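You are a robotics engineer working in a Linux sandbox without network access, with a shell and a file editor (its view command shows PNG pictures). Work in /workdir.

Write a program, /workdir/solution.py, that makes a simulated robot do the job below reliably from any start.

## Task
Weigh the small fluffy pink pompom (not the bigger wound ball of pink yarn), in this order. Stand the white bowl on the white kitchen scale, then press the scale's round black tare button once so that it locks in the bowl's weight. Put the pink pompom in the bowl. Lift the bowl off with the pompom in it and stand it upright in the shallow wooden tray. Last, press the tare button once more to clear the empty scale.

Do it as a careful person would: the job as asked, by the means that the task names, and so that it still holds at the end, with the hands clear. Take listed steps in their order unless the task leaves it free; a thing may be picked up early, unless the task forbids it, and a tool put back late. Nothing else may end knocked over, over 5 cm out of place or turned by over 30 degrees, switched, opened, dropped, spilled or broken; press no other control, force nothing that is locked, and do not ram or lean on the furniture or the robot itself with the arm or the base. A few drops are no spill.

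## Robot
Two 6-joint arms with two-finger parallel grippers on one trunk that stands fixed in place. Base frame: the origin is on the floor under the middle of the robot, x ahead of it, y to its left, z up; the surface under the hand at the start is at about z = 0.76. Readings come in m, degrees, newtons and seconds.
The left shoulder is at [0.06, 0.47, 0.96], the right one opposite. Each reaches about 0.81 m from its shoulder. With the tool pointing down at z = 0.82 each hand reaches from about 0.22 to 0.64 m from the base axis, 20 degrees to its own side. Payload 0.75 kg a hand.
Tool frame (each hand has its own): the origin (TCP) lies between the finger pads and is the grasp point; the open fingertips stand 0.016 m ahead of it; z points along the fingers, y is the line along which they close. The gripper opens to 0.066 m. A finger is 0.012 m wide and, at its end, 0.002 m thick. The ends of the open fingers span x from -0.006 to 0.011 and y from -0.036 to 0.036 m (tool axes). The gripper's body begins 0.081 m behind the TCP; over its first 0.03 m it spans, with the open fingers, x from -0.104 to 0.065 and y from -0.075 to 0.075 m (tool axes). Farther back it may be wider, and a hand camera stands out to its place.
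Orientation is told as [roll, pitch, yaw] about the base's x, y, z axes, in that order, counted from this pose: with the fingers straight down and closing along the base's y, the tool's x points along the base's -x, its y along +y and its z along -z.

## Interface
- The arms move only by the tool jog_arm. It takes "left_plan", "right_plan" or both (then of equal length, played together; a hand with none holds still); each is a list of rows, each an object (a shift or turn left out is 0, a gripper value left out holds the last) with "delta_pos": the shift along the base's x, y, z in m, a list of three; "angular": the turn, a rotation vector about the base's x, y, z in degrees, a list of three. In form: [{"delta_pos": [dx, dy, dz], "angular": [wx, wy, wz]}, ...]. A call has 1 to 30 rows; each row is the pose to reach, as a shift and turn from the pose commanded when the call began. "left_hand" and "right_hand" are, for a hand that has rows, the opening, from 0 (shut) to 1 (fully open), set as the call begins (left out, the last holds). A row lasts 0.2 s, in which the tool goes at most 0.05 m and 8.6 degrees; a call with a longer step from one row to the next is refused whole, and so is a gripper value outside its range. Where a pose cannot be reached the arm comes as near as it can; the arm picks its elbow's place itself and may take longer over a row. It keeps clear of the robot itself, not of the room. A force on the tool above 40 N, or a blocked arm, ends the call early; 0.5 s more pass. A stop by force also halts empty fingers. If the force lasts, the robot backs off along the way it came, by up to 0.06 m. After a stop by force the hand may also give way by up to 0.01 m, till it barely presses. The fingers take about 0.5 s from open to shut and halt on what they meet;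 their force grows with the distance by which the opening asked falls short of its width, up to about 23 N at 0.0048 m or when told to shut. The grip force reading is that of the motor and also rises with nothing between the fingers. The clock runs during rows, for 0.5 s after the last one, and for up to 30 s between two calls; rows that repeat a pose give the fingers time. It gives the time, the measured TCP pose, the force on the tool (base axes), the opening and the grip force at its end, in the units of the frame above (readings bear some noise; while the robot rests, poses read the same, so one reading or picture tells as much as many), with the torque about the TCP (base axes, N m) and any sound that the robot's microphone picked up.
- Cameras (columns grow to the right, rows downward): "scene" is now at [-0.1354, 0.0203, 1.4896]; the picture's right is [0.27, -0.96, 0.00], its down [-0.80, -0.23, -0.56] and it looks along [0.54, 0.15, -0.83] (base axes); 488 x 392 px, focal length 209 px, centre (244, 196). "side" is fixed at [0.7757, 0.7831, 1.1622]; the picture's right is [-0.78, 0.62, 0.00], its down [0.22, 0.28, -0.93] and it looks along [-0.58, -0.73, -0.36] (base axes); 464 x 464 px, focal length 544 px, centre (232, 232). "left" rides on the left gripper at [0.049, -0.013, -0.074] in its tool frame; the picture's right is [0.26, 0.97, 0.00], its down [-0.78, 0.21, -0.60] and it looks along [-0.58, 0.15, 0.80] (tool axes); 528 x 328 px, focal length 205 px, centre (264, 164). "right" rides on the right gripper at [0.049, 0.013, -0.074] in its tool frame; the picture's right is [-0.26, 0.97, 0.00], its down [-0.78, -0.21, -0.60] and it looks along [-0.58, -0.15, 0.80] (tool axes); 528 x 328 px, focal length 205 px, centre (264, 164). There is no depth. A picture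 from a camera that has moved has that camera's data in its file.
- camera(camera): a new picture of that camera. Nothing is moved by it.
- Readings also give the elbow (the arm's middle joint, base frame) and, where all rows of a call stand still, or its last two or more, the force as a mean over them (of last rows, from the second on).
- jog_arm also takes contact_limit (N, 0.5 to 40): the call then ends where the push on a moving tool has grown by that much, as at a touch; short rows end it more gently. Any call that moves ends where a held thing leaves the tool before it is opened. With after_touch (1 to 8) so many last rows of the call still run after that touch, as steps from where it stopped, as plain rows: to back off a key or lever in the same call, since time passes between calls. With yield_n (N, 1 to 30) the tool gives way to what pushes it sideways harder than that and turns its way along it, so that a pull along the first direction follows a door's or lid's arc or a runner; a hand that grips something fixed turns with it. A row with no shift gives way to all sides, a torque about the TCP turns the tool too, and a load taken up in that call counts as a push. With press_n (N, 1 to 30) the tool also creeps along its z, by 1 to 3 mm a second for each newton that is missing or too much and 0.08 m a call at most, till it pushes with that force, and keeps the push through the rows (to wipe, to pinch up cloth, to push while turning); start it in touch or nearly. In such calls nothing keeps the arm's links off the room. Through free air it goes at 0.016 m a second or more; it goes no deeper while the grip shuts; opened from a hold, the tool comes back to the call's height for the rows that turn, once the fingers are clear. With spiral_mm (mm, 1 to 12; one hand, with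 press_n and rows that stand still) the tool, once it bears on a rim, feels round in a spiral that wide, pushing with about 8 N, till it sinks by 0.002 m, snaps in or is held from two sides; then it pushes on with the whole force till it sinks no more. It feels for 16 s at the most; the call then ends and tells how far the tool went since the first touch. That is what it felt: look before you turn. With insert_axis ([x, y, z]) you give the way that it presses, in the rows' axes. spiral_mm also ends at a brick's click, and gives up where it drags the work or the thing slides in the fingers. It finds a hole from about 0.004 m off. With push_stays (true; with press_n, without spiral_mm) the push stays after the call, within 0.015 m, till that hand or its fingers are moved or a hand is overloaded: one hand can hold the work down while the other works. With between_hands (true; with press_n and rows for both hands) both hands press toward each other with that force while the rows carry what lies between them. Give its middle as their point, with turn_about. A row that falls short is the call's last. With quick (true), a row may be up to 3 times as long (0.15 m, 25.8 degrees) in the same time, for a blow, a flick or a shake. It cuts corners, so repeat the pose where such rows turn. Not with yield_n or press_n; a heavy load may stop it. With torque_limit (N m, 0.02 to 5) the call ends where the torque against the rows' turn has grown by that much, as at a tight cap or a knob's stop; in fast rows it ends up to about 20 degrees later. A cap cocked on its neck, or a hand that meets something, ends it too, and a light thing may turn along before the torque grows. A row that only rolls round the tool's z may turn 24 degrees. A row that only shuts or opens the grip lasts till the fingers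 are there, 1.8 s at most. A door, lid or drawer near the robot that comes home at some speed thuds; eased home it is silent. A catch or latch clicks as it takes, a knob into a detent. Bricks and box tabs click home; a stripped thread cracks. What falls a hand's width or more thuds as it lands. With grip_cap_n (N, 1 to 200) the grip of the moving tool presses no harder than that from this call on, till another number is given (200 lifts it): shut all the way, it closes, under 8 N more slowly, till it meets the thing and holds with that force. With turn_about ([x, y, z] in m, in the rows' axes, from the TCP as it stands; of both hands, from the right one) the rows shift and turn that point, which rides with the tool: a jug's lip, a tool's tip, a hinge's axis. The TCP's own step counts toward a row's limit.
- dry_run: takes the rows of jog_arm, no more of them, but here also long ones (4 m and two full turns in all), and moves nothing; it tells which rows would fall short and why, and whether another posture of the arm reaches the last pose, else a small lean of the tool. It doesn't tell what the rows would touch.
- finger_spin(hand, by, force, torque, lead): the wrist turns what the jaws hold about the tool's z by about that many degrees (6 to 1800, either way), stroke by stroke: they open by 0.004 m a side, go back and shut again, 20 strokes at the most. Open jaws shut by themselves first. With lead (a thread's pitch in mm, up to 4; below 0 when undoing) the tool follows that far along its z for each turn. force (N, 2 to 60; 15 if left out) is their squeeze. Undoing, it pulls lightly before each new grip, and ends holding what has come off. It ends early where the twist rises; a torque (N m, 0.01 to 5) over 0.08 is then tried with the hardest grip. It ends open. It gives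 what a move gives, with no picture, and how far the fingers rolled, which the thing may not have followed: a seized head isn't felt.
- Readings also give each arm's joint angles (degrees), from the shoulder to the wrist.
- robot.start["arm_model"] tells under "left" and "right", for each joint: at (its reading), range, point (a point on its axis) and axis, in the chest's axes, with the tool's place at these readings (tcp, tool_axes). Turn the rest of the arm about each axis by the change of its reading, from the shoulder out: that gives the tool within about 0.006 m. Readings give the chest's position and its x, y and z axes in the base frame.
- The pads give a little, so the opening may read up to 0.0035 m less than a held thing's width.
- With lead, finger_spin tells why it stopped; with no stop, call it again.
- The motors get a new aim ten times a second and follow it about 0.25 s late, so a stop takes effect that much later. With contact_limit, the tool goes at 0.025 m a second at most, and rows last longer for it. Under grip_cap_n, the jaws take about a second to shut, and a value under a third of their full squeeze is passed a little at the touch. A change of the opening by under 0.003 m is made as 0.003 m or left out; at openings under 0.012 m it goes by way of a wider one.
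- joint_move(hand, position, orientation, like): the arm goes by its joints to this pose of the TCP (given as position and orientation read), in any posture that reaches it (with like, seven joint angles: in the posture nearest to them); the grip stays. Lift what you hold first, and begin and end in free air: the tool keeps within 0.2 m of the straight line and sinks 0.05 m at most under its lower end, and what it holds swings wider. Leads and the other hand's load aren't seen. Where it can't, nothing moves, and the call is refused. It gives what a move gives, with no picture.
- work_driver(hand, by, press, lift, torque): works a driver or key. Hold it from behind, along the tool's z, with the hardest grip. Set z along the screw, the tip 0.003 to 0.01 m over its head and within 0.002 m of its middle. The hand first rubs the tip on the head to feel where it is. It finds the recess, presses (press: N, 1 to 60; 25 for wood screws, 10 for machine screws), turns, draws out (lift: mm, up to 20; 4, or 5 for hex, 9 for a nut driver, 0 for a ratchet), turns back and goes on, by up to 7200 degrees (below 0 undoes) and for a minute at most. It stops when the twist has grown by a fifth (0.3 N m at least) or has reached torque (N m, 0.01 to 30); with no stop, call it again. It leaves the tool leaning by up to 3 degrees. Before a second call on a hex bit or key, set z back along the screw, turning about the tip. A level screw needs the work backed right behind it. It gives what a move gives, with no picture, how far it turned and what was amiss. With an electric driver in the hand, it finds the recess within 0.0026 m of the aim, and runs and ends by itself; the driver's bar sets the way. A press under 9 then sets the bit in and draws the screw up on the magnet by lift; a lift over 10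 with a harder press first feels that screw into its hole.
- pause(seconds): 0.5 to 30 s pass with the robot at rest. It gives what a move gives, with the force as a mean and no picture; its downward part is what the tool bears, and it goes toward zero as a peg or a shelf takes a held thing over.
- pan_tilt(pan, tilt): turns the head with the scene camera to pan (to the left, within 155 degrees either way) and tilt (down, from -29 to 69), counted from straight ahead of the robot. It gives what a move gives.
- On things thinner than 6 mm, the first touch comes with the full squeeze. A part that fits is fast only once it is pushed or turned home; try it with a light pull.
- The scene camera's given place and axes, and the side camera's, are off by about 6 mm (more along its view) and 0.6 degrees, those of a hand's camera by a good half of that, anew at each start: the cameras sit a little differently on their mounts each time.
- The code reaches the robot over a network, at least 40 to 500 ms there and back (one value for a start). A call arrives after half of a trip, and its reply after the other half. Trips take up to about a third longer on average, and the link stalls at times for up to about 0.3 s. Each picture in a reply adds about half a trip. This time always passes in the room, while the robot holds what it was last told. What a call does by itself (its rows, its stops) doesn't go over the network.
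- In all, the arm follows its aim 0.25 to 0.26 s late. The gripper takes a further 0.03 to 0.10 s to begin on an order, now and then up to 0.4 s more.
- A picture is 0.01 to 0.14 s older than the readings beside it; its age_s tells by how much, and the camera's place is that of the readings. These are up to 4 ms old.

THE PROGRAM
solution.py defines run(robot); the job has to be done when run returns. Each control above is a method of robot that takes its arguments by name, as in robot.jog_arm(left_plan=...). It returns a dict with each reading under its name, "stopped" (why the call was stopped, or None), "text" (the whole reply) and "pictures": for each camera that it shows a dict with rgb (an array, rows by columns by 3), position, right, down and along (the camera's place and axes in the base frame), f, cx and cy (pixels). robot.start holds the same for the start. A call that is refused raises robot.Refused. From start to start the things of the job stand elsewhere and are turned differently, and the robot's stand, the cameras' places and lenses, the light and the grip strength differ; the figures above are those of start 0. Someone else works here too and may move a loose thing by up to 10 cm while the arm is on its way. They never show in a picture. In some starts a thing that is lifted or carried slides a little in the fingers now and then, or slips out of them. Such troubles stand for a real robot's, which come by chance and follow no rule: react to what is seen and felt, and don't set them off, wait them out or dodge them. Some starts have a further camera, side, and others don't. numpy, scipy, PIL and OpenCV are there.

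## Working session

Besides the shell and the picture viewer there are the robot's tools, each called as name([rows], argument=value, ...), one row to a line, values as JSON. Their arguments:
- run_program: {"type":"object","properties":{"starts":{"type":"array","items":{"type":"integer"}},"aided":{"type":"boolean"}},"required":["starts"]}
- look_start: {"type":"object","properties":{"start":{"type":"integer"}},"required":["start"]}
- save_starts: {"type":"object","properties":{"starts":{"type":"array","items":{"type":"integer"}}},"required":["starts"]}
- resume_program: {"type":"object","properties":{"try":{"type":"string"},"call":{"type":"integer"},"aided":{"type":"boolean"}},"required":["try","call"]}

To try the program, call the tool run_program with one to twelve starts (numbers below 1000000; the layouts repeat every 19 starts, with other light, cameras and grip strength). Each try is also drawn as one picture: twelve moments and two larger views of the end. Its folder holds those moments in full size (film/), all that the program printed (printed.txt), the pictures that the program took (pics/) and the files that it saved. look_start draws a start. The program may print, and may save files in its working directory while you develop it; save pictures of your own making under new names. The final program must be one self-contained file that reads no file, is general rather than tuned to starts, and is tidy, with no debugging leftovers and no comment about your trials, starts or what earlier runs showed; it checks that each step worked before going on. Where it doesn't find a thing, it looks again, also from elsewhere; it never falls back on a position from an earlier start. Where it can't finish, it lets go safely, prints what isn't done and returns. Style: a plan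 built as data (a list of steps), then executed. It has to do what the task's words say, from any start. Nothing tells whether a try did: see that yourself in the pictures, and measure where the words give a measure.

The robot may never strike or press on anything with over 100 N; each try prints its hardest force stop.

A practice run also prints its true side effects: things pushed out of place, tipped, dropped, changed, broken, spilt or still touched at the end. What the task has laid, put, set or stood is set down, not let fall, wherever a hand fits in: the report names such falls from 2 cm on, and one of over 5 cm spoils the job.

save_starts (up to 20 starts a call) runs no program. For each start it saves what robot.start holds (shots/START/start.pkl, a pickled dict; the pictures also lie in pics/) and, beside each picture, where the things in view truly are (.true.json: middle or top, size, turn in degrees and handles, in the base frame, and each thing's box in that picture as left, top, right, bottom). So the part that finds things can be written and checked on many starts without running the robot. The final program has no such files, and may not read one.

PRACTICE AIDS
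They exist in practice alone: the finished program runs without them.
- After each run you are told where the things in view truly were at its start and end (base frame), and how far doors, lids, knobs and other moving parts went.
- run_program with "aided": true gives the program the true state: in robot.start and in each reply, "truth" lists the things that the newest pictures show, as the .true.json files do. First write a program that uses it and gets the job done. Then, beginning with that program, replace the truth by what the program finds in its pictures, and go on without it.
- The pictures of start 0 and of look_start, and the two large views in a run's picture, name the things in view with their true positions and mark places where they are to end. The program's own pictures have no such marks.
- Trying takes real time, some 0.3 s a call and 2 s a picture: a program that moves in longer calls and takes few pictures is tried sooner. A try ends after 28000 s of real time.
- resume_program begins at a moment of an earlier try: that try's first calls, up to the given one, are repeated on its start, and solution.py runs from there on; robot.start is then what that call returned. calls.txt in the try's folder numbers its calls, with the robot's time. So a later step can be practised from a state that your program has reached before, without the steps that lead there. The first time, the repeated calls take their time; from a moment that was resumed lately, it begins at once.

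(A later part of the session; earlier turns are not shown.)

```bash
cd /workdir && cat src/f_table.py src/g_steps.py
```

```text
# ------------------------------------------------------ what stands where

class Table:
    """The things' poses as last seen from afar, and the robot that looks at them."""
    middle, half_size = np.array([0.43, 0.0, TABLE]), (0.27, 0.72)

    def __init__(self, robot):
        self.robot = robot
        self.hands = [Hand(robot, name) for name in ("right", "left")]
        self.poses = {}

    def scene(self):
        return View(self.robot.camera(camera="scene")["pictures"]["scene"])

    def viewpoints(self):
        """Pictures of the table: from the head, turned several ways, and then from the hands."""
        for hand in self.hands:
            hand.park()
        for pan in (0, 25, -25):
            self.robot.pan_tilt(pan=pan, tilt=58)
            yield self.scene()
        for hand, (x, y) in product(self.hands, ((0.30, 0.40), (0.30, 0.14), (0.45, 0.20))):
            hand.jog(Pose(np.array([x, y * hand.side, 1.0]), FINGERS_DOWN), FULL_OPENING)
            view = hand.look()
            hand.jog(hand.rest)
            yield view

    def survey(self, *needed):
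        """Find the things afresh, looking from one place after another until the needed ones show."""
        seen = set()
        for view in self.viewpoints():
            found = {}
            for thing in (BOWL, SCALE, TRAY, POMPOM):
                sighting = search(view, thing, self.middle, self.half_size, self.poses.get(thing))
                if sighting:
                    found[thing] = sighting.pose
                    view.hide(sighting.apparent.place(thing.hull), margin=1)
            for thing in (SCALE, TRAY, BOWL, POMPOM):
                if thing in found and thing not in seen:
                    self.poses[thing] = self.settled(thing, found[thing], view)
                    seen.add(thing)
            if seen.issuperset(needed):
                return
        raise Setback("can't find the " + " or the ".join(t.name for t in needed if t not in seen))

    def settled(self, thing, pose, view):
        """Slide a pose along the line of sight until the thing stands on what is under it."""
        top = pose.place(thing.height * UP)
        bases = {BOWL: (SCALE, TRAY), POMPOM: (BOWL, SCALE, TRAY)}.get(thing, ())
        for base in [*filter(self.poses.get, bases), None]:
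            level = self.poses[base].place(base.seat)[2] if base else TABLE
            moved = pose.shifted(view.at_height(top - view.camera.position, level + thing.height) - top)
            if not base or (2 * np.abs(self.poses[base].local(moved.position)[:2]) < base.top).all():
                return moved

    def seated(self, thing, base):
        """Whether a thing stands in its place on or in another."""
        offset = self.poses[base].local(self.poses[thing].position) - base.seat
        return (np.abs(offset) < [*base.play, 0.004]).all() and self.poses[thing].tilt < 8

    def clearance(self, points, ignore=()):
        """How near these points come to the things."""
        return min((thing.distance(pose.local(points)).min() for thing, pose in self.poses.items()
                    if thing not in ignore), default=1.0)

    def choose(self, hand, options, opening, ignore=()):
        """Of the options (pose, cost), the reachable pose that is easiest and has room round it."""
        points = gripper_points(opening)

        def whole_cost(option):
            pose, cost = option
            swept = np.concatenate([pose.backed(back).place(points) for back in (0, 0.03)])
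            room = min(self.clearance(swept, ignore), swept[:, 2].min() - TABLE + 0.02)
            return cost + hand.strain(pose) + 150 * max(0, 0.02 - room)

        for pose, _ in sorted(options, key=whole_cost)[:12]:
            if hand.reaches(pose.backed(0.1), pose):
                return pose
        raise Setback(f"the {hand.name} hand doesn't reach there")

    def handiest(self, options, *places):
        """The hand whose options at all these places are nearest and strain it least."""
        def effort(hand, place):
            return min(cost + hand.strain(pose) + 2 * level_gap(pose.position, hand.shoulder)
                       for pose, cost in options(hand, place))

        return min(self.hands, key=lambda hand: sum(effort(hand, place) for place in places))

    def seat_from(self, bowl, base):
        """The level way from the carried bowl to its seat as the head sees them, or None."""
        view = self.scene()
        view.hide_dark()
        carried = search(view, BOWL, bowl.position, (0.04, 0.04), bowl)
        if not carried:
            return None
        view.hide(carried.pose.place(BOWL.hull), margin=1)
        known = self.poses[base]
        sighting = search(view, base, known.position, (0.12, 0.12), known)
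        if not sighting:
            return None
        top = carried.pose.place(BOWL.height * UP)
        top = view.at_height(top - view.camera.position, bowl.position[2] + BOWL.height)
        return (self.settled(base, sighting.pose, view).place(base.seat) - top) * [1, 1, 0]


# ---------------------------------------------------------------- the actions

def rim_grips(hand, bowl):
    """Poses, with costs, that pinch the bowl's wall, the fingers lying along it."""
    outward = bearing(bowl.position - hand.shoulder)
    return [(bowl @ Pose(0.051 * UP - 0.070 * heading(outward + swing),
                         leaning(outward + swing + 90 * hand.side, 19, outward + swing)), (swing / 80) ** 2)
            for swing in range(-170, 181, 10)]


def top_grips(hand, point):
    """Poses, with costs, that come down on a point from above."""
    outward = bearing(point - hand.shoulder)
    return [(Pose(point, leaning(yaw, lean, outward)), (lean / 20) ** 2 + (yaw / 120) ** 2)
            for yaw, lean in product(range(-135, 136, 15), (0, 8, 14, 20))]


def aim(sighting, grip):
    """The hand's pose for a grip that is given in a sighted thing's frame."""
    return Pose(sighting.pose.place(grip.position), sighting.apparent.axes @ grip.axes)


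def home_in(hand, thing, pose, grip, standoffs, opening=None, slack=0.06):
    """Close in on a grip along the fingers' line, sighting the thing at each standoff."""
    sighting, view = Sighting(pose, pose, 0, 0), None
    for standoff in standoffs:
        hand.move(aim(sighting, grip).backed(standoff), opening)
        sighting, view = hand.spot(thing, sighting.pose, slack)
        slack = 0.02
        if level_gap(aim(sighting, grip).backed(standoff).position, hand.pose.position) > 0.01:
            hand.move(aim(sighting, grip).backed(standoff))
    return sighting, view


def enter(hand, thing, sighting, grip):
    """Go the last way in, and make sure that the thing lies between the fingers."""
    target = aim(sighting, grip)
    for _ in range(3):
        if hand.move(target, pace=SLOW_PACE) > 0.014:
            raise Setback(f"something is in the way to the {thing.name}")
        sighting = hand.spot(thing, sighting.pose, 0.02)[0]
        target = replace(target, position=aim(sighting, grip).position)
        if length(target.position - hand.pose.position) < 0.009:
            return
    raise Setback(f"the fingers don't get round the {thing.name}")


def take_bowl(table, hand):
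    """Pinch the bowl's rim. Returns the grip, and the bowl's pose in the arm's readings."""
    bowl = table.poses[BOWL]
    grip = bowl.inverse @ table.choose(hand, rim_grips(hand, bowl), RIM_OPENING, ignore=[BOWL])
    sighting = home_in(hand, BOWL, bowl, grip, [0.11], RIM_OPENING)[0]
    if max(bowl.tilt, sighting.pose.tilt) > 8:
        bowl = Pose(bowl.position, sighting.pose.axes)
        grip = bowl.inverse @ table.choose(hand, rim_grips(hand, bowl), RIM_OPENING, ignore=[BOWL])
        sighting = home_in(hand, BOWL, sighting.pose, grip, [0.11], slack=0.03)[0]
    sighting = home_in(hand, BOWL, sighting.pose, grip, [0.055], slack=0.02)[0]
    enter(hand, BOWL, sighting, grip)
    hand.grasp(BOWL, FULL_GRIP)
    return grip, sighting.pose


def droop(hand, grip):
    """How much lower the carried bowl hangs than its grip was meant to hold it."""
    if hand.tighten():
        view = hand.look()
        meant = hand.pose @ grip.inverse
        sighting = fit(view, BOWL, meant, (0.004, 0.006, 0.1, 7), tries=16)
        if sighting.score > 0.6 and level_gap(sighting.apparent.position, meant.position) < 0.03:
            return max(0.0, (meant.position - sighting.apparent.position)[2])
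    hand.trail = [hand.pose]
    raise Setback("the bowl hangs loose in the fingers")


def carry(hand, grip, target):
    """Take the bowl level to a pose, in short stretches so that a slide is felt in time."""
    start, width, lift = hand.pose, None, 0.0
    shift, rotation = hand.way_to(target)
    for share in np.linspace(0, 1, 2 + int(length(shift) / STRETCH))[1:]:
        if width is None or abs(hand.width - width) > 0.0005 or hand.squeeze < hand.firm_squeeze:
            before, lift, width = lift, droop(hand, grip), hand.width
            if lift > before + 0.006:
                hand.move(hand.pose.shifted((lift - before) * UP), pace=CARRY_PACE)
        place = start.position + share * shift
        hand.move(Pose(np.array([*place[:2], target.position[2] + lift]), turn(share * rotation) @ start.axes),
                  pace=CARRY_PACE, tolerance=0.03 if share < 1 else 0.005)


def stand_bowl(table, base):
    start, seat = table.poses[BOWL], Pose(table.poses[base].place(base.seat))
    hand = table.handiest(rim_grips, start, seat)
    ignore = [BOWL, POMPOM] if base is TRAY else [BOWL]
    end = table.choose(hand, rim_grips(hand, seat), RIM_OPENING, ignore)
    path = np.linspace(start.position, seat.position, 12)[:, None] * [1, 1, 0] + BOWL.hull[::3]
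    height = next((z for z in TABLE + np.arange(0.05, 0.1, 0.005)
                   if table.clearance(path.reshape(-1, 3) + z * UP, ignore) > 0.024), TABLE + 0.1)

    grip, bowl = take_bowl(table, hand)
    offset = bowl.position - start.position                 # from the head's view to the arm's readings
    upright = bowl.inverse @ hand.pose
    swing = turn((bearing(end.axes[:, 1]) - bearing(upright.axes[:, 1])) * UP)
    lifted = Pose(np.array([*start.position[:2], height]) + offset) @ upright
    hand.move(hand.pose.shifted((height - start.position[2]) * UP), pace=CARRY_PACE)
    if bowl.tilt > 1:
        hand.move(lifted, pace=CARRY_PACE)
    for _ in range(4):
        over = Pose(np.array([*seat.position[:2], height]) + offset, swing) @ upright
        carry(hand, grip, over)
        lift = droop(hand, grip)
        carried = Pose(hand.pose.position - swing @ upright.position - offset - lift * UP)
        way = table.seat_from(carried, base)
        if way is None:
            break
        seat = Pose(np.array([*(carried.position + way)[:2], seat.position[2]]))
        if length(way) < 0.012:
            break
    if hand.lower(Pose(seat.position + offset + lift * UP, swing) @ upright) > 0.025:
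        raise Setback(f"the bowl doesn't get down on the {base.name}")
    hand.release()


def lay_pompom(table, base):
    pompom, bowl = table.poses[POMPOM], table.poses[base]
    middle = pompom.place((POMPOM.radius + 0.003) * UP)
    inside = bowl.place(base.seat + (POMPOM.radius + 0.007) * UP)
    hand = table.handiest(top_grips, middle, inside)
    grip = pompom.inverse @ table.choose(hand, top_grips(hand, middle), FULL_OPENING, ignore=[POMPOM])
    drop = bowl.inverse @ table.choose(hand, top_grips(hand, inside), POMPOM_RELEASE, ignore=[POMPOM])

    sighting = home_in(hand, POMPOM, pompom, grip, (0.14, 0.06), FULL_OPENING)[0]
    enter(hand, POMPOM, sighting, grip)
    hand.grasp(POMPOM, SOFT_GRIP)
    hand.move(hand.pose.backed(inside[2] + 0.085 - hand.pose.position[2]), pace=0.02, tolerance=0.01)
    bowl = bowl.shifted(sighting.pose.position - pompom.position)
    sighting = home_in(hand, base, bowl, drop, (0.085, 0.05))[0]
    if hand.lower(aim(sighting, drop)) > 0.014:
        raise Setback("the pompom doesn't get down into the bowl")
    hand.release()


def tare(table):
    """Press the button once, unless the display shows that the scale is cleared already."""
    scale = table.poses[SCALE]
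    button = scale.place(SCALE.button)
    hand = table.handiest(top_grips, button)
    pose = table.choose(hand, top_grips(hand, button), 0.0, ignore=[SCALE])
    grip = scale.inverse @ pose @ Pose(-FINGERTIP)

    sighting, view = home_in(hand, PANEL, scale, grip, [0.10], opening=0.0)
    if shows_zero(view, sighting):
        return
    sighting = home_in(hand, PANEL, sighting.pose, grip, [0.035], slack=0.02)[0]
    clicked = any("click" in hand.jog(aim(sighting, grip).backed(-0.035), pace=0.005, contact_limit=force)["text"]
                  for force in (8, 12, 18, 28))
    hand.move(aim(sighting, grip).backed(0.10), tolerance=0.01)
    for _ in range(3):
        table.robot.pause(seconds=1.0)
        view = hand.look()
        zero = shows_zero(view, search(view, PANEL, sighting.pose.position, (0.03, 0.03), sighting.pose))
        if zero or (clicked and zero is None):
            return
    raise Setback("the display doesn't show zero")


def shows_zero(view, panel):
    """Whether the display's text is down to one digit; None where it can't be read."""
    width = text_width(view, panel.apparent) if panel else None
    return None if width is None else 0.02 < width < 0.036


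# ------------------------------------------------------------------- the plan

@dataclass
class Step:
    text: str
    place: tuple = ()           # (thing, where it is to be put); empty for a press of the button
    given: tuple = ()           # such pairs that must still hold from the steps before


PLAN = [
    Step("stand the bowl on the scale", place=(BOWL, SCALE)),
    Step("tare the scale with the bowl on it", given=((BOWL, SCALE),)),
    Step("put the pompom in the bowl", place=(POMPOM, BOWL), given=((BOWL, SCALE),)),
    Step("stand the bowl in the tray", place=(BOWL, TRAY), given=((POMPOM, BOWL),)),
    Step("clear the empty scale", given=((BOWL, TRAY), (POMPOM, BOWL))),
]
ATTEMPTS = 6


def put(table, thing, base, needed):
    (stand_bowl if thing is BOWL else lay_pompom)(table, base)
    table.survey(*needed)
    if not table.seated(thing, base):
        raise Setback(f"the {thing.name} hasn't ended in its place")


def attempt(table, step):
    needed = {*(step.place or [SCALE]), *sum(step.given, ())}
    table.survey(*needed)
    for thing, base in step.given:
        if not table.seated(thing, base):
            put(table, thing, base, needed)
    if step.place:
        put(table, *step.place, needed)
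    else:
        tare(table)


def stand_clear(table, problems):
    """Set down what the hands hold, and take them away from the things."""
    for hand in table.hands:
        for action in (hand.put_back, hand.release, hand.park):
            try:
                if hand.load or action == hand.park:
                    action()
            except problems as problem:
                print(f"While standing clear: {problem}.")


def run(robot):
    table, problems = Table(robot), (Setback, robot.Refused)
    for number, step in enumerate(PLAN):
        for _ in range(ATTEMPTS):
            try:
                attempt(table, step)
                break
            except problems as problem:
                print(f"Trying to {step.text}: {problem}.")
                stand_clear(table, problems)
        else:
            print("Not done: " + "; ".join(rest.text for rest in PLAN[number:]) + ".")
            return
        print(f"Done: {step.text}.")
    stand_clear(table, problems)
```

```bash
cd /workdir && cat dev/mk.sh dev/wrap.py dev/tr.sh dev/an.py; head -c 600 dev/layouts.py; ls runs | tail -30
```

```text
cd /workdir; cat src/[a-z]_*.py > dev/sol.py
if [ "$1" = dev ]; then cat dev/sol.py dev/layouts.py dev/wrap.py > solution.py; echo "FAULTS = {$2}" >> solution.py; fi
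if [ "$1" = final ]; then cp dev/sol.py solution.py; fi


# ---- dev wrapper
import pickle, time, sys, traceback
_run = run
class Rec:
    def __init__(s, robot):
        s.r = robot; s.start = robot.start; s.Refused = robot.Refused; s.log = []; s.f = open('trace.txt', 'w'); s.T = {}
        s.truth(robot.start); s.carries = 0; s.fault = None
        if FAULTS and 'cereal bowl' in s.T:
            k = int(np.argmin([np.hypot(*(np.array(b[:2]) - s.T['cereal bowl']['centre'][:2])) + np.hypot(*(np.array(b[2:]) - s.T['wooden tray']['centre'][:2])) for b in LAYOUTS]))
            s.fault = FAULTS.get(k)
    def truth(s, r):
        for t in r.get('truth', []):
            if t['name'] == 'pompom' and t['top_z'] - t['centre'][2] > 0.026: continue
            if 'centre' in t: s.T[t['name']] = t
    def say(s, *a): print(*a, file=s.f, flush=True)
    def __getattr__(s, name):
        def call(**kw):
            if name == 'jog_arm' and s.fault:
                h = 'left' if 'left_plan' in kw else 'right'; rows = kw[h + '_plan']; d = np.array(rows[-1]['delta_pos'])
                last = next((x for n, k, x in reversed(s.log) if n == 'jog_arm'), s.start)
                if kw.get(h + '_hand') == 0 and 'grip_cap_n' in kw: s.carries += 1; s.origin = np.array(last[h + '_position'])
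                elif s.carries == s.fault[0] and 0.004 < last[h + '_width'] < 0.02 and h + '_hand' not in kw:
                    gone = [np.hypot(*(np.array(last[h + '_position']) + row['delta_pos'] - s.origin)[:2]) for row in rows]
                    if gone[-1] > s.fault[1]:
                        k, s.fault = next(i for i, g in enumerate(gone) if g > s.fault[1]), None
                        s.say('  ## FAULT')
                        call(**{h + '_plan': rows[:k + 1]})
                        still = [{'delta_pos': [0, 0, 0], 'angular': [0, 0, 0]}]
                        call(**{h + '_plan': still * 4, h + '_hand': 0.6})
                        return call(**{h + '_plan': still * 4, h + '_hand': 0.0})
            r = getattr(s.r, name)(**kw); s.truth(r)
            s.log.append((name, kw, {k: v for k, v in r.items()}))
            if name == 'jog_arm':
                h = 'left' if 'left_plan' in kw else 'right'; row = kw[h + '_plan'][-1]
                extra = [l[:110] for l in r['text'].split('\n') if not l.startswith(('left_', 'right_', 'chest', 'head', 'time_s')) and 'joints allow' not in l]
                s.say(len(s.log), 't%.0f' % r['time_s'], h[0], 'd', np.round(np.array(row['delta_pos']) * 1000).astype(int), np.round(row['angular']).astype(int),
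                      {k: v for k, v in kw.items() if 'plan' not in k}, '->', r[h + '_position'], 'F', r[h + '_ft_force'], 'w', r[h + '_width'], round(r[h + '_finger_force']), next((('B', t['centre'], t['tilt']) for t in r.get('truth', []) if t['name'] == 'cereal bowl' and 0.004 < r[h + '_width'] < 0.03), ''), extra or '')
            elif name == 'camera':
                s.say(len(s.log), 'PIC', kw['camera'], [(k[:4], s.T[k]['centre'], s.T[k].get('tilt')) for k in ('cereal bowl', 'pompom', 'wooden tray', 'kitchen scale') if k in s.T])
            elif name == 'dry_run': s.say(len(s.log), 'DRY', r['text'][:100])
            return r
        return call
def run(robot):
    R = Rec(robot); g = globals()
    def show(o):
        if isinstance(o, Sighting): return 'S(%s yaw%.0f tilt%.0f slant%s s%.2f v%.2f)' % (np.round(o.pose.position, 4), bearing(o.pose.axes[:, 0]), o.pose.tilt, np.round(turn_vector(o.slant)[:2]), o.score, o.visible)
        if isinstance(o, Pose): return 'P(%s %s)' % (np.round(o.position, 4), np.round(Rotation.from_matrix(o.axes @ FINGERS_DOWN).as_euler('xyz', degrees=True)))
        if isinstance(o, (np.ndarray, float)): return str(np.round(o, 4))
        return getattr(o, 'name', None) or (str(o) if o is None or isinstance(o, (bool, np.bool_)) else '')
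    def trace(owner, name, args=True):
        f = owner[name] if isinstance(owner, dict) else getattr(owner, name)
        def w(*a, **k):
            try: o = f(*a, **k)
            except Setback as e:
                if name == 'attempt': R.say('  !! SETBACK', e)
                raise
            R.say('   ', name, ' '.join(getattr(x, 'name', '') for x in a).strip(), '=', show(o)); return o
        if isinstance(owner, dict): owner[name] = w
        else: setattr(owner, name, w)
    for n in ('search', 'text_width', 'droop', 'attempt'): trace(g, n)
    for n in ('choose', 'seat_from', 'seated'): trace(Table, n)
    for n in ('lower', 'calibrate'): trace(Hand, n)
    try: _run(R)
    finally: pickle.dump((robot.start, R.log), open('rec.pkl', 'wb'))
# usage: tr.sh run pattern nlines
grep -A$3 -m1 "$2" /workdir/runs/$1/trace.txt | grep -v "DRY\|search tray\|search scale =" | sed -E "s/\{[^}]*\} //; s/, \('wood.*//; s/\[ +/[/g; s/  +/ /g; s/, None//" | cut -c1-150
import sys,re,glob,pickle,numpy as np
for d in sorted(sum((glob.glob('/workdir/runs/%s*'%a) for a in sys.argv[1:]),[])):
    try: T=open(d+'/trace.txt').read().split('\n')
    except: continue
    sc={}
    for l in T:
        m=re.match(r'\s+search (.*?) = S\(.* s([\d.]+) v([\d.]+)',l)
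        if m: sc.setdefault(m[1][:7],[]).append(float(m[2]))
    nones=[l.split()[1] for l in T if re.match(r'\s+(search|seat_from|text_width).*= None',l)]
    holds=[np.array(re.findall(r'-?[\d.]+(?:e-?\d+)?',l.split('=')[1]),float) for l in T if 'hold_on_bowl' in l]
    low=[l.split('=')[1].strip() for l in T if l.strip().startswith('lower')]
    tw=[l.split('=')[1].strip() for l in T if 'text_width' in l]
    clicks=sum(l.count('click') for l in T); thud=sum(l.count('thud') for l in T)
    print(d.split('/')[-1],'min',{k[:5]+k[6:]:min(v) for k,v in sc.items()},'none',nones,'low',low,'tw',tw,'clk',clicks,'thud',thud)
    print('    holds',' '.join('%d/%.0f,%.0f'%(h[2]*1000,h[3],h[4]) for h in holds),[l.strip() for l in T if 'SETBACK' in l])

LAYOUTS = [[0.302, -0.178, 0.369, 0.368], [0.477, -0.179, 0.363, 0.422], [0.385, -0.282, 0.343, 0.344], [0.45, -0.245, 0.434, 0.323], [0.389, -0.167, 0.39, 0.425], [0.311, -0.22, 0.343, 0.36], [0.448, -0.243, 0.37, 0.325], [0.361, -0.224, 0.358, 0.328], [0.345, -0.308, 0.381, 0.36], [0.303, -0.265, 0.309, 0.255], [0.39, -0.26, 0.32, 0.337], [0.443, -0.231, 0.398, 0.32], [0.437, -0.184, 0.329, 0.423], [0.355, -0.185, 0.354, 0.441], [0.383, -0.323, 0.322, 0.384], [0.365, -0.218, 0.329, 0.376], [0.345, -0.24, 0.295, 0.258], [0.371, -0.209, 0.311, 0.34], [0.37, -0.181, 0.327, 0.44]]
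006_start8
007_start8
008_start0
008_start11
008_start2
009_start10
009_start12
009_start13
009_start15
009_start17
009_start18
009_start20
009_start21
009_start24
009_start3
009_start6
009_start7
010_start10
010_start11
010_start2
010_start3
010_start7
010_start8
011_start11
012_start10
012_start2
012_start3
012_start6
012_start7
012_start8
```

```bash
cd /workdir && cat runs/012_start10/printed.txt; bash dev/tr.sh 012_start10 "FAULT" 110
```

```text
Done: stand the bowl on the scale.
Done: tare the scale with the bowl on it.
Trying to put the pompom in the bowl: the pompom has left the fingers.
Trying to put the pompom in the bowl: the fingers don't get round the pompom.
Done: put the pompom in the bowl.
Done: stand the bowl in the tray.
Done: clear the empty scale.
 ## FAULT
70 t86 l d [16 -125 -5] [-15 -13 0] -> [0.4413, 0.0223, 0.9077] F [-13.6, 16.2, -0.7] w 0.0104 5 ('B', [0.454, 0.001, 0.812], 0) 
71 t88 l d [0 0 0] [0 0 0] -> [0.4412, 0.0213, 0.9072] F [6.3, -8.3, 3.8] w 0.0392 0 
72 t92 l d [0 0 0] [0 0 0] -> [0.4415, 0.0221, 0.9071] F [-8.0, 9.1, -2.9] w 0.0 2 
 !! SETBACK the pompom has left the fingers
73 t95 l d [-142 398 143] [9 20 44] -> [0.3052, 0.4118, 1.0536] F [12.3, -4.2, 3.3] w 0.0661 0 
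75 PIC scene [('cere', [0.454, 0.001, 0.812], 0), ('pomp', [0.429, -0.005, 0.807])
 search bowl = S([0.4559 -0.0033 0.7862] yaw-1 tilt0 slant[0. 0.] s0.89 v1.00)
 search pompom = S([0.4639 -0.0084 0.76 ] yaw0 tilt0 slant[0. 0.] s0.69 v1.00)
 seated bowl scale = True
 choose right = P([0.4419 -0.0081 0.809 ] [11. -9. -1.])
 choose right = P([0.4635 -0.0033 0.813 ] [1. -14. 45.])
78 t100 r d [117 380 -121] [9 -8 0] -> [0.4192, -0.0413, 0.945] F [-12.3, -15.0, -3.6] w 0.0661 0 
79 t101 r d [1 7 0] [0 1 0] -> [0.4209, -0.0326, 0.9447] F [-13.0, -17.3, -3.9] w 0.0661 0 
80 PIC right [('cere', [0.454, 0.001, 0.812], 0), ('pomp', [0.429, -0.005, 0.807])
 search pompom = S([0.4383 0.0012 0.786 ] yaw0 tilt0 slant[0. 0.] s0.98 v1.00)
81 t103 r d [8 23 -78] [0 0 0] -> [0.4271, -0.0109, 0.8681] F [-11.4, -14.3, 0.9] w 0.0661 0 
82 PIC right [('cere', [0.454, 0.001, 0.812], 0), ('pomp', [0.429, -0.005, 0.807])
 search pompom = S([0.4304 0.0032 0.786 ] yaw0 tilt0 slant[0. 0.] s0.98 v1.00)
83 t105 r d [4 14 -58] [0 0 0] -> [0.4315, 0.0042, 0.8162] F [-11.0, -15.4, 6.2] w 0.0658 0 
84 t106 r d [-1 -1 -7] [0 0 0] -> [0.4328, 0.0069, 0.8119] F [4.5, 4.9, 7.9] w 0.0658 0 
85 t107 r d [-2 -4 -3] [-1 1 0] -> [0.4316, 0.0053, 0.8112] F [-2.8, -5.7, 7.0] w 0.0655 0 
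86 PIC right [('cere', [0.448, -0.009, 0.815], 6), ('pomp', [0.423, -0.013, 0.808])
 search pompom = S([0.42 -0.0045 0.786 ] yaw0 tilt0 slant[0. 0.] s0.99 v1.00)
87 t108 r d [-12 -9 -2] [-1 0 0] -> [0.4222, -0.0029, 0.8097] F [14.5, 16.0, 11.2] w 0.0644 0 
88 PIC right [('cere', [0.437, -0.017, 0.816], 6), ('pomp', [0.413, -0.022, 0.808])
 search pompom = S([0.409 -0.0127 0.786 ] yaw0 tilt0 slant[0. 0.] s0.99 v1.00)
89 t110 r d [-13 -10 0] [0 0 0] -> [0.4095, -0.0129, 0.809] F [14.1, 16.3, 11.1] w 0.0647 0 
90 PIC right [('cere', [0.424, -0.027, 0.815], 6), ('pomp', [0.4, -0.032, 0.808])
 search pompom = S([0.3961 -0.0226 0.786 ] yaw0 tilt0 slant[0. 0.] s0.98 v1.00)
 !! SETBACK the fingers don't get round the pompom
91 t111 r d [-18 -22 117] [0 0 0] -> [0.3854, -0.0418, 0.8955] F [8.0, 10.3, -4.2] w 0.0661 0 
92 t114 r d [-85 -378 155] [-7 7 0] -> [0.3001, -0.4147, 1.0681] F [1.7, 1.4, -7.6] w 0.0661 0 
94 PIC scene [('cere', [0.413, -0.04, 0.812], 0), ('pomp', [0.389, -0.045, 0.807])
 search bowl = S([0.4377 -0.048 0.765 ] yaw-0 tilt7 slant[0. 0.] s0.77 v1.00)
 search pompom = S([0.4194 -0.0515 0.76 ] yaw0 tilt0 slant[0. 0.] s0.73 v1.00)
 seated bowl scale = False
 choose right = P([0.4427 -0.0717 0.829 ] [19. 0. -10.])
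 choose right = P([0.4193 -0.1176 0.8281] [20. -6. -1.])
97 t119 r d [107 260 -137] [18 -7 0] -> [0.4047, -0.1619, 0.9331] F [-10.2, -8.2, 1.1] w 0.0459 0 
98 t120 r d [2 7 -2] [1 1 0] -> [0.4091, -0.1544, 0.9312] F [-11.6, -9.1, -2.8] w 0.0459 0 
99 PIC right [('cere', [0.413, -0.04, 0.812], 0), ('pomp', [0.389, -0.045, 0.807])
 search bowl = S([0.4261 -0.0346 0.7751] yaw-0 tilt7 slant[-1. 1.] s0.82 v0.46)
100 t121 r d [0 14 -3] [-1 2 1] -> [0.4084, -0.1385, 0.9292] F [-10.8, -9.4, -2.2] w 0.0459 0 
101 t122 r d [5 15 -53] [1 -1 0] -> [0.415, -0.1204, 0.8808] F [2.4, 0.5, 6.3] w 0.0459 0 
102 t123 r d [-2 -3 -5] [0 0 0] -> [0.4119, -0.1229, 0.8731] F [3.7, 3.3, 4.1] w 0.0459 0 
103 PIC right [('cere', [0.413, -0.04, 0.812], 0), ('pomp', [0.389, -0.045, 0.807])
 search bowl = S([0.4228 -0.0338 0.7751] yaw-0 tilt7 slant[-1. 3.] s0.77 v0.40)
104 t126 r d [4 19 -47] [-1 3 0] -> [0.4138, -0.109, 0.823] F [-10.4, -10.6, 3.0] w 0.0459 0 
105 t127 r d [2 5 2] [0 0 0] -> [0.4166, -0.1045, 0.824] F [-11.4, -10.0, 1.6] w 0.0459 0 
106 PIC right [('cere', [0.413, -0.04, 0.812], 0), ('pomp', [0.389, -0.045, 0.807])
 search bowl = S([0.418 -0.0324 0.7734] yaw-0 tilt7 slant[-0. 1.] s0.88 v0.24)
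107 t129 r d [0 0 0] [0 0 0] -> [0.4168, -0.1044, 0.8241] F [-9.5, -8.5, 2.1] w 0.0098 33 ('B', [0.413, -0.041, 0.812], 0) 
108 t131 r d [0 0 77] [0 0 0] -> [0.4135, -0.1066, 0.8755] F [0.6, 0.2, -13.1] w 0.0098 33 ('B', [0.407, -0.043, 0.862], 3) 
109 t132 r d [3 2 25] [2 -2 0] -> [0.4186, -0.1022, 0.9001] F [0.0, 1.9, -12.4] w 0.0098 33 ('B', [0.413, -0.038, 0.888], 1) 
110 t133 r d [4 -2 2] [-1 6 0] -> [0.4236, -0.1029, 0.9241] F [-14.6, -11.1, -5.2] w 0.0098 33 ('B', [0.416, -0.038, 0.916], 5) 
111 t134 r d [-1 -1 -22] [-2 2 0] -> [0.4222, -0.1042, 0.9026] F [-10.8, -7.9, -1.7] w 0.0098 33 ('B', [0.414, -0.039, 0.894], 7) 
112 PIC right [('cere', [0.414, -0.039, 0.894], 7), ('pomp', [0.39, -0.046, 0.891])
 droop right = 0.0
113 t136 r d [10 23 -1] [0 0 -4] -> [0.4316, -0.0826, 0.8991] F [-15.0, -13.9, -4.5] w 0.0098 33 ('B', [0.429, -0.018, 0.889], 7) 
114 t137 r d [10 24 3] [0 0 -4] -> [0.4425, -0.0593, 0.9013] F [-15.9, -15.2, -4.9] w 0.0098 33 ('B', [0.444, 0.005, 0.891], 7) 
115 PIC right [('cere', [0.445, 0.005, 0.891], 7), ('pomp', [0.421, 0.0, 0.888])
 droop right = 0.0
116 PIC scene [('cere', [0.445, 0.005, 0.891], 7), ('pomp', [0.421, 0.0, 0.888])
 search bowl = S([0.4639 0.0045 0.849 ] yaw0 tilt0 slant[0. 0.] s0.91 v0.92)
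 seat_from scale = [-0.0038 -0.0084 -0. ]
117 t140 r d [-4 -8 -68] [0 0 0] -> [0.4388, -0.0646, 0.8372] F [1.1, 1.7, 2.2] w 0.0098 33 ('B', [0.442, 0.0, 0.826], 6) 
118 t144 r d [0 0 0] [0 0 0] -> [0.4402, -0.0639, 0.8251] F [-0.8, -2.7, 5.2] w 0.0098 33 ('B', [0.444, 0.0, 0.815], 6) 
 lower right = 0.0036
119 t146 r d [0 0 0] [0 0 0] -> [0.4398, -0.064, 0.8243] F [1.4, 1.7, 5.1] w 0.0459 0 
120 t148 r d [-1 -33 100] [0 0 0] -> [0.4343, -0.0982, 0.901] F [-1.2, 0.0, -8.0] w 0.0459 0 
121 t150 r d [-134 -322 149] [-17 -3 10] -> [0.3097, -0.4157, 1.0721] F [10.6, 2.9, 4.7] w 0.0658 0 
123 PIC scene [('cere', [0.439, 0.003, 0.812], 0), ('pomp', [0.417, -0.003, 0.806])
 search bowl = S([0.4626 0.0021 0.7676] yaw-0 tilt6 slant[0. 0.] s0.79 v1.00)
 search pompom = S([0.4486 -0.0058 0.76 ] yaw0 tilt0 slant[0. 0.] s0.69 v1.00)
 seated bowl scale = True
 choose left = P([0.4269 -0.0055 0.8093] [-13. -5. 16.])
 choose left = P([0.4493 0.0016 0.8132] [6. -13. -76.])
126 t156 l d [101 -391 -108] [-12 -6 15] -> [0.4014, 0.0302, 0.9453] F [-13.3, 18.3, -4.9] w 0.0661 0 
127 t157 l d [5 -9 0] [-1 0 0] -> [0.4082, 0.0208, 0.9453] F [-14.6, 19.1, -6.2] w 0.0661 0 
128 PIC left [('cere', [0.439, 0.003, 0.812], 0), ('pomp', [0.417, -0.003, 0.806])
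 search pompom = S([0.4173 -0.0037 0.7863] yaw0 tilt0 slant[0. 0.] s0.98 v1.00)
129 t158 l d [-12 2 0] [-1 0 0] -> [0.3972, 0.0211, 0.9267] F [17.5, -21.2, 1.7] w 0.0661 0 
130 t159 l d [-1 2 18] [-1 -1 0] -> [0.3952, 0.0207, 0.9446] F [15.3, -20.0, 3.2] w 0.0661 0 
131 t160 l d [13 -13 -77] [0 0 0] -> [0.4075, 0.0087, 0.8887] F [-3.0, 4.0, 2.7] w 0.0661 0 
132 t161 l d [1 -1 -21] [1 1 0] -> [0.4078, 0.0105, 0.8672] F [-5.0, 7.9, 2.7] w 0.0661 0 
133 PIC left [('cere', [0.439, 0.003, 0.812], 0), ('pomp', [0.417, -0.003, 0.806])
 search pompom = S([0.4155 -0.0042 0.7863] yaw0 tilt0 slant[0. 0.] s0.98 v1.00)
134 t164 l d [8 -15 -58] [0 0 0] -> [0.4184, -0.0048, 0.8138] F [-12.2, 16.4, 9.0] w 0.0652 0 
135 t165 l d [-3 1 -4] [0 0 0] -> [0.4187, -0.0063, 0.8135] F [-8.3, 14.2, 9.3] w 0.0647 0 
136 t166 l d [-3 2 -4] [1 0 0] -> [0.4188, -0.0062, 0.8135] F [14.0, -15.6, 13.3] w 0.0647 0 
137 PIC left [('cere', [0.434, 0.006, 0.817], 9), ('pomp', [0.412, -0.001, 0.808])
 search pompom = S([0.4112 -0.0027 0.7863] yaw0 tilt0 slant[0. 0.] s1.00 v1.00)
138 t167 l d [-8 3 -4] [1 1 0] -> [0.4161, -0.0046, 0.8133] F [17.9, -17.8, 12.4] w 0.065 0 
139 t168 l d [-5 2 -4] [1 0 0] -> [0.4128, -0.0031, 0.8132] F [14.6, -15.2, 15.2] w 0.0647 0 
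140 t168 l d [-2 0 -4] [0 0 0] -> [0.4112, -0.002, 0.8129] F [0.1, 6.1, 14.8] w 0.0647 0 
141 PIC left [('cere', [0.427, 0.009, 0.817], 8), ('pomp', [0.405, 0.002, 0.808])
 search pompom = S([0.4038 0.0013 0.7863] yaw0 tilt0 slant[0. 0.] s0.99 v1.00)
```

View /workdir/runs/012_start10/film.png

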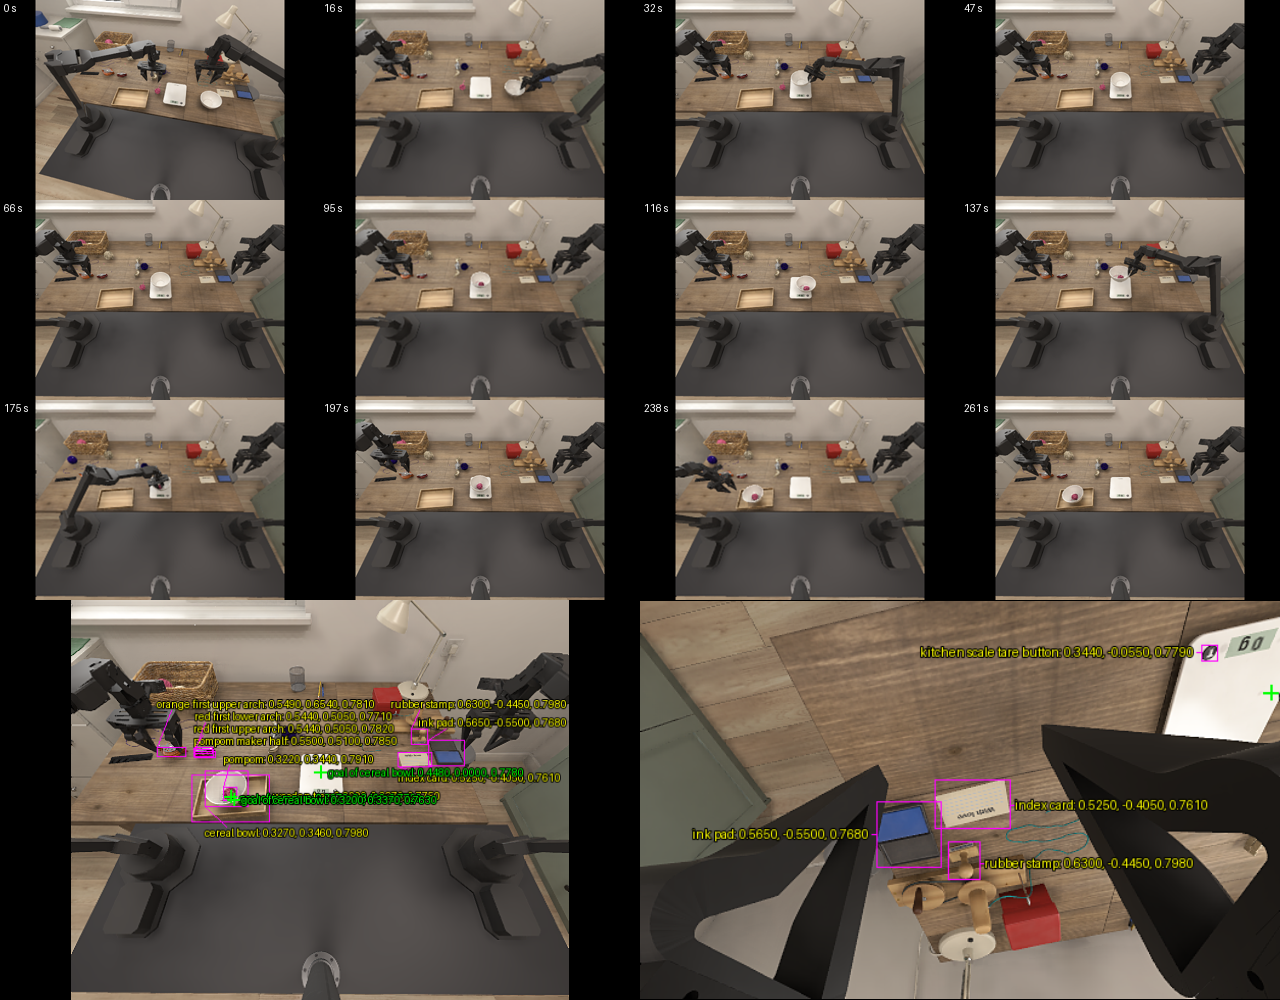

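```bash
cd /workdir && cat runs/012_start6/printed.txt; bash dev/tr.sh 012_start6 "FAULT" 50
```

```text
Done: stand the bowl on the scale.
Done: tare the scale with the bowl on it.
Done: put the pompom in the bowl.
Trying to stand the bowl in the tray: the bowl has left the fingers.
Done: stand the bowl in the tray.
Done: clear the empty scale.
 ## FAULT
111 t133 l d [-11 32 -2] [0 0 3] -> [0.3437, 0.2788, 0.8624] F [11.7, -8.6, -8.3] w 0.0087 33 ('B', [0.392, 0.233, 0.846], 3) 
112 t135 l d [0 0 0] [0 0 0] -> [0.3446, 0.2783, 0.8653] F [6.7, -4.6, -5.6] w 0.0397 0 
113 t136 l d [0 0 0] [0 0 0] -> [0.3443, 0.2786, 0.8664] F [2.9, -3.6, -2.6] w 0.0035 33 
114 PIC left [('cere', [0.402, 0.232, 0.824], 1), ('pomp', [0.413, 0.237, 0.818])
 droop left = 0.0132
115 t138 l d [0 0 13] [0 0 0] -> [0.3415, 0.2809, 0.873] F [0.8, -0.6, -14.3] w 0.0038 32 
116 t139 l d [3 -3 7] [-1 -1 0] -> [0.3437, 0.2794, 0.879] F [2.1, -0.8, -13.4] w 0.0041 33 ('B', [0.398, 0.236, 0.828], 8) 
117 t140 l d [-12 30 -5] [0 1 2] -> [0.3347, 0.3051, 0.8795] F [11.8, -9.1, -5.5] w 0.0041 33 ('B', [0.391, 0.264, 0.828], 9) 
118 PIC left [('cere', [0.391, 0.264, 0.828], 9), ('pomp', [0.401, 0.269, 0.82])
 droop left = 0.0224
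119 t141 l d [0 0 9] [0 0 0] -> [0.3317, 0.3068, 0.8854] F [0.3, -1.9, -14.8] w 0.0043 33 ('B', [0.384, 0.267, 0.828], 13) 
120 t142 l d [3 -2 3] [0 0 0] -> [0.3347, 0.3058, 0.8889] F [-0.1, -0.6, -13.9] w 0.0049 32 ('B', [0.382, 0.271, 0.823], 22) 
121 t144 l d [-14 35 -6] [1 1 3] -> [0.3247, 0.3373, 0.8905] F [-5.1, 1.1, -1.5] w 0.0 26 ['stopped in row 3 (left hand): the held thing left the tool
 !! SETBACK the bowl has left the fingers
122 t146 l d [-25 83 160] [16 10 -43] -> [0.3032, 0.4176, 1.044] F [-0.1, -1.2, -8.5] w 0.0658 0 
124 PIC scene [('cere', [0.358, 0.304, 0.798], 0), ('pomp', [0.363, 0.317, 0.792])
 search bowl = S([0.3558 0.3003 0.7748] yaw-0 tilt0 slant[0. 0.] s0.96 v1.00)
 search pompom = S([0.3757 0.3229 0.76 ] yaw0 tilt0 slant[0. 0.] s0.96 v1.00)
 seated pompom bowl = True
 choose left = P([0.3259 0.371 0.815 ] [-19. 0. 45.])
 choose left = P([0.3505 0.374 0.815 ] [-19. -0. 11.])
127 t149 l d [40 -9 -125] [-18 -3 11] -> [0.3421, 0.4101, 0.9306] F [0.7, 0.1, 6.7] w 0.0458 0 
128 t150 l d [1 -1 -12] [-1 1 0] -> [0.3433, 0.4089, 0.9169] F [-1.1, -1.0, 6.1] w 0.0458 0 
129 PIC left [('cere', [0.358, 0.304, 0.798], 0), ('pomp', [0.363, 0.317, 0.792])
 search bowl = S([0.3392 0.3056 0.7593] yaw0 tilt0 slant[5. -1.] s1.00 v0.51)
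130 t152 l d [-27 -9 0] [5 -1 0] -> [0.3174, 0.4008, 0.9114] F [12.1, 0.8, -0.5] w 0.0458 0 
131 t152 l d [-1 -1 5] [0 -1 0] -> [0.3167, 0.4002, 0.9163] F [11.1, -0.9, -3.8] w 0.0458 0 
132 t154 l d [5 -8 -54] [-5 1 0] -> [0.3211, 0.3906, 0.8707] F [1.5, -0.8, 6.6] w 0.0458 0 
133 t154 l d [0 1 -8] [-1 1 0] -> [0.3212, 0.3911, 0.8613] F [2.1, -0.1, 7.8] w 0.0458 0 
134 PIC left [('cere', [0.358, 0.304, 0.798], 0), ('pomp', [0.363, 0.317, 0.792])
 search bowl = S([0.3388 0.3003 0.7593] yaw0 tilt0 slant[4. -1.] s1.00 v0.43)
135 t157 l d [3 -22 -51] [4 -1 0] -> [0.3247, 0.3705, 0.8098] F [0.8, 0.9, 5.6] w 0.0458 0 
136 PIC left [('cere', [0.358, 0.304, 0.798], 0), ('pomp', [0.363, 0.317, 0.792])
 search bowl = S([0.3412 0.2966 0.7613] yaw0 tilt0 slant[3. -2.] s0.75 v0.26)
137 t160 l d [0 0 0] [0 0 0] -> [0.3259, 0.3697, 0.8096] F [-1.0, 0.6, 8.2] w 0.0093 33 ('B', [0.354, 0.307, 0.799], 2) 
138 t162 l d [0 0 46] [0 0 0] -> [0.3171, 0.372, 0.843] F [-0.1, -1.5, -15.7] w 0.0087 33 ('B', [0.342, 0.307, 0.826], 4) 
139 t163 l d [9 -2 13] [-1 -2 1] -> [0.3266, 0.3698, 0.8553] F [0.3, -0.9, -14.6] w 0.0087 33 ('B', [0.353, 0.306, 0.84], 3) 
140 PIC left [('cere', [0.353, 0.306, 0.84], 3), ('pomp', [0.359, 0.32, 0.834])
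 droop left = 0.0012
141 t165 l d [-26 -3 2] [0 0 33] -> [0.3051, 0.3669, 0.8612] F [12.7, -4.2, -7.4] w 0.0087 32 ('B', [0.36, 0.326, 0.841], 5) 
142 t166 l d [-4 0 -4] [-1 0 0] -> [0.3008, 0.3664, 0.8574] F [12.3, -6.7, -7.4] w 0.0087 33 ('B', [0.356, 0.326, 0.838], 5) 
143 PIC left [('cere', [0.356, 0.326, 0.838], 5), ('pomp', [0.352, 0.341, 0.833])
 droop left = 0.0008
144 PIC scene [('cere', [0.356, 0.326, 0.838], 5), ('pomp', [0.352, 0.341, 0.833])
 search bowl = S([0.3579 0.3218 0.8122] yaw-0 tilt0 slant[0. 0.] s0.79 v0.99)
```

```bash
cd /workdir && grep -h "droop" runs/01[012]*/trace.txt | awk '{print $4}' | sort -n | awk '{a[NR]=$1} END{print NR, a[int(NR/2)], a[int(NR*0.9)], a[NR-3], a[NR-2], a[NR-1], a[NR]}'; cat dev/an3.py; python3 dev/an3.py 009 010 011 012 | head -60
```

```text
38 0.0008 0.0039 0.0039 0.0043 0.0132 0.0224
import sys,glob,pickle,numpy as np
for d in sorted(sum((glob.glob('/workdir/runs/%s*'%a) for a in sys.argv[1:]),[])):
    try: s,log=pickle.load(open(d+'/rec.pkl','rb'))
    except: continue
    held={}; out=[]
    for i,(n,kw,r) in enumerate(log):
        if n!='jog_arm': continue
        h='left' if 'left_plan' in kw else 'right'
        if 'grip_cap_n' in kw and kw.get(h+'_hand')==0: held[h]=('B' if kw['grip_cap_n']>50 else 'P'); out.append('\n   '+held[h]+' t%.0f'%r['time_s'])
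        elif kw.get(h+'_hand',0)>0: held.pop(h,None)
        if h in held: out.append('%.1f/%.0f'%(r[h+'_width']*1000,r[h+'_finger_force']))
    # compress
    o=[]
    for x in out:
        if o and '/' in x and '/' in o[-1] and abs(float(x.split('/')[0])-float(o[-1].split('/')[0]))<0.35 and abs(float(x.split('/')[1])-float(o[-1].split('/')[1]))<3: continue
        o.append(x)
    print(d.split('/')[-1].ljust(12),' '.join(o).replace('\n   ','| '))
009_start10  | B t20 9.2/34 | P t85 10.4/4 | B t117 9.2/33
009_start12  | B t19 10.0/29 | P t82 10.5/5 | B t118 10.5/29
009_start13  | B t20 9.0/33 8.6/33 | P t91 11.6/4 | B t127 9.6/33
009_start15  | B t41 9.9/22 | P t120 11.9/3 | B t165 9.0/22
009_start17  | B t22 10.8/29 9.6/29 | P t94 11.2/4 | B t134 9.2/29
009_start18  | B t17 9.4/32 | P t75 10.1/5 | B t107 9.2/33
009_start20  | B t20 9.6/33 9.2/33 | P t82 9.6/5 | B t118 10.0/33
009_start21  | B t20 10.1/20 9.5/20 | P t92 11.9/4 11.5/4 | B t130 9.1/20
009_start24  | B t29 9.5/21 9.0/21 | P t91 12.0/3 10.0/5 | B t125 9.0/22
009_start3   | B t22 10.1/33 | P t96 9.9/4 | B t138 10.6/33
009_start6   | B t18 9.0/33 | P t87 10.7/4 | B t121 9.6/33 9.0/33
009_start7   | B t18 9.8/33 | P t78 10.6/4 | B t109 10.1/33
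010_start10  | B t32 9.8/33 9.2/33 8.7/33 | P t102 12.0/3
010_start11  | B t20 9.7/33 10.5/31 9.4/33 | P t86 10.1/4 | B t122 8.8/33 14.3/6 8.8/34
010_start2   | B t20 9.3/33
010_start3   | B t22 9.9/33 | P t94 11.8/3
010_start7   | B t17 9.8/33 | P t77 10.6/4 | B t110 9.8/33
010_start8   | B t18 10.0/33
011_start11  | B t20 9.0/33 | P t90 10.1/5 | B t127 8.8/33
012_start10  | B t19 9.0/33 | P t81 10.4/5 | B t129 9.8/33 | P t174 15.4/3 9.8/6 | B t211 9.0/33
012_start2   | B t34 10.1/34 | B t63 9.7/33 8.9/34 | P t138 10.8/4 | B t179 9.9/33
012_start3   | B t22 9.9/33 | P t106 11.7/4 | P t146 10.1/5 | B t185 9.8/33
012_start6   | B t18 9.0/33 | P t86 10.7/4 | B t122 9.0/32 | B t160 9.3/33 8.7/33
012_start7   | B t17 10.1/33 | P t79 10.9/5 | B t110 9.0/33 | B t137 10.4/33
012_start8   | B t30 9.2/33 | B t61 9.4/33 | P t126 12.4/3 10.4/5 | B t160 9.8/33
```

```bash
cd /workdir && grep -h "text_width" runs/0*/trace.txt | awk '{print $NF}' | sort | uniq -c; grep -h -i "click" runs/012_start2/trace.txt | cut -c1-330; grep -c click runs/0{08,09,11,12}*/trace.txt | awk -F: '{print $2}' | sort | uniq -c
```

```text
     50 0.028
      5 0.047
     35 0.048
     10 0.049
87 t110 r d [  8   9 -41] [1 0 0] {'contact_limit': 18} -> [0.3419, -0.061, 0.7982] F [0.6, 2.0, -0.2] w 0.0 26  ['heard: click', 'stopped in row 7 (right hand): the force on the tool changed by as much as was asked; the commanded pose now l']
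172 t228 r d [  2   0 -69] [ 1  2 -1] {'contact_limit': 8} -> [0.3438, -0.0571, 0.7983] F [-1.7, -1.1, 2.3] w 0.0 25  ['heard: click', 'stopped in row 10 (right hand): the force on the tool changed by as much as was asked; the commanded pose now ']
     22 2
```

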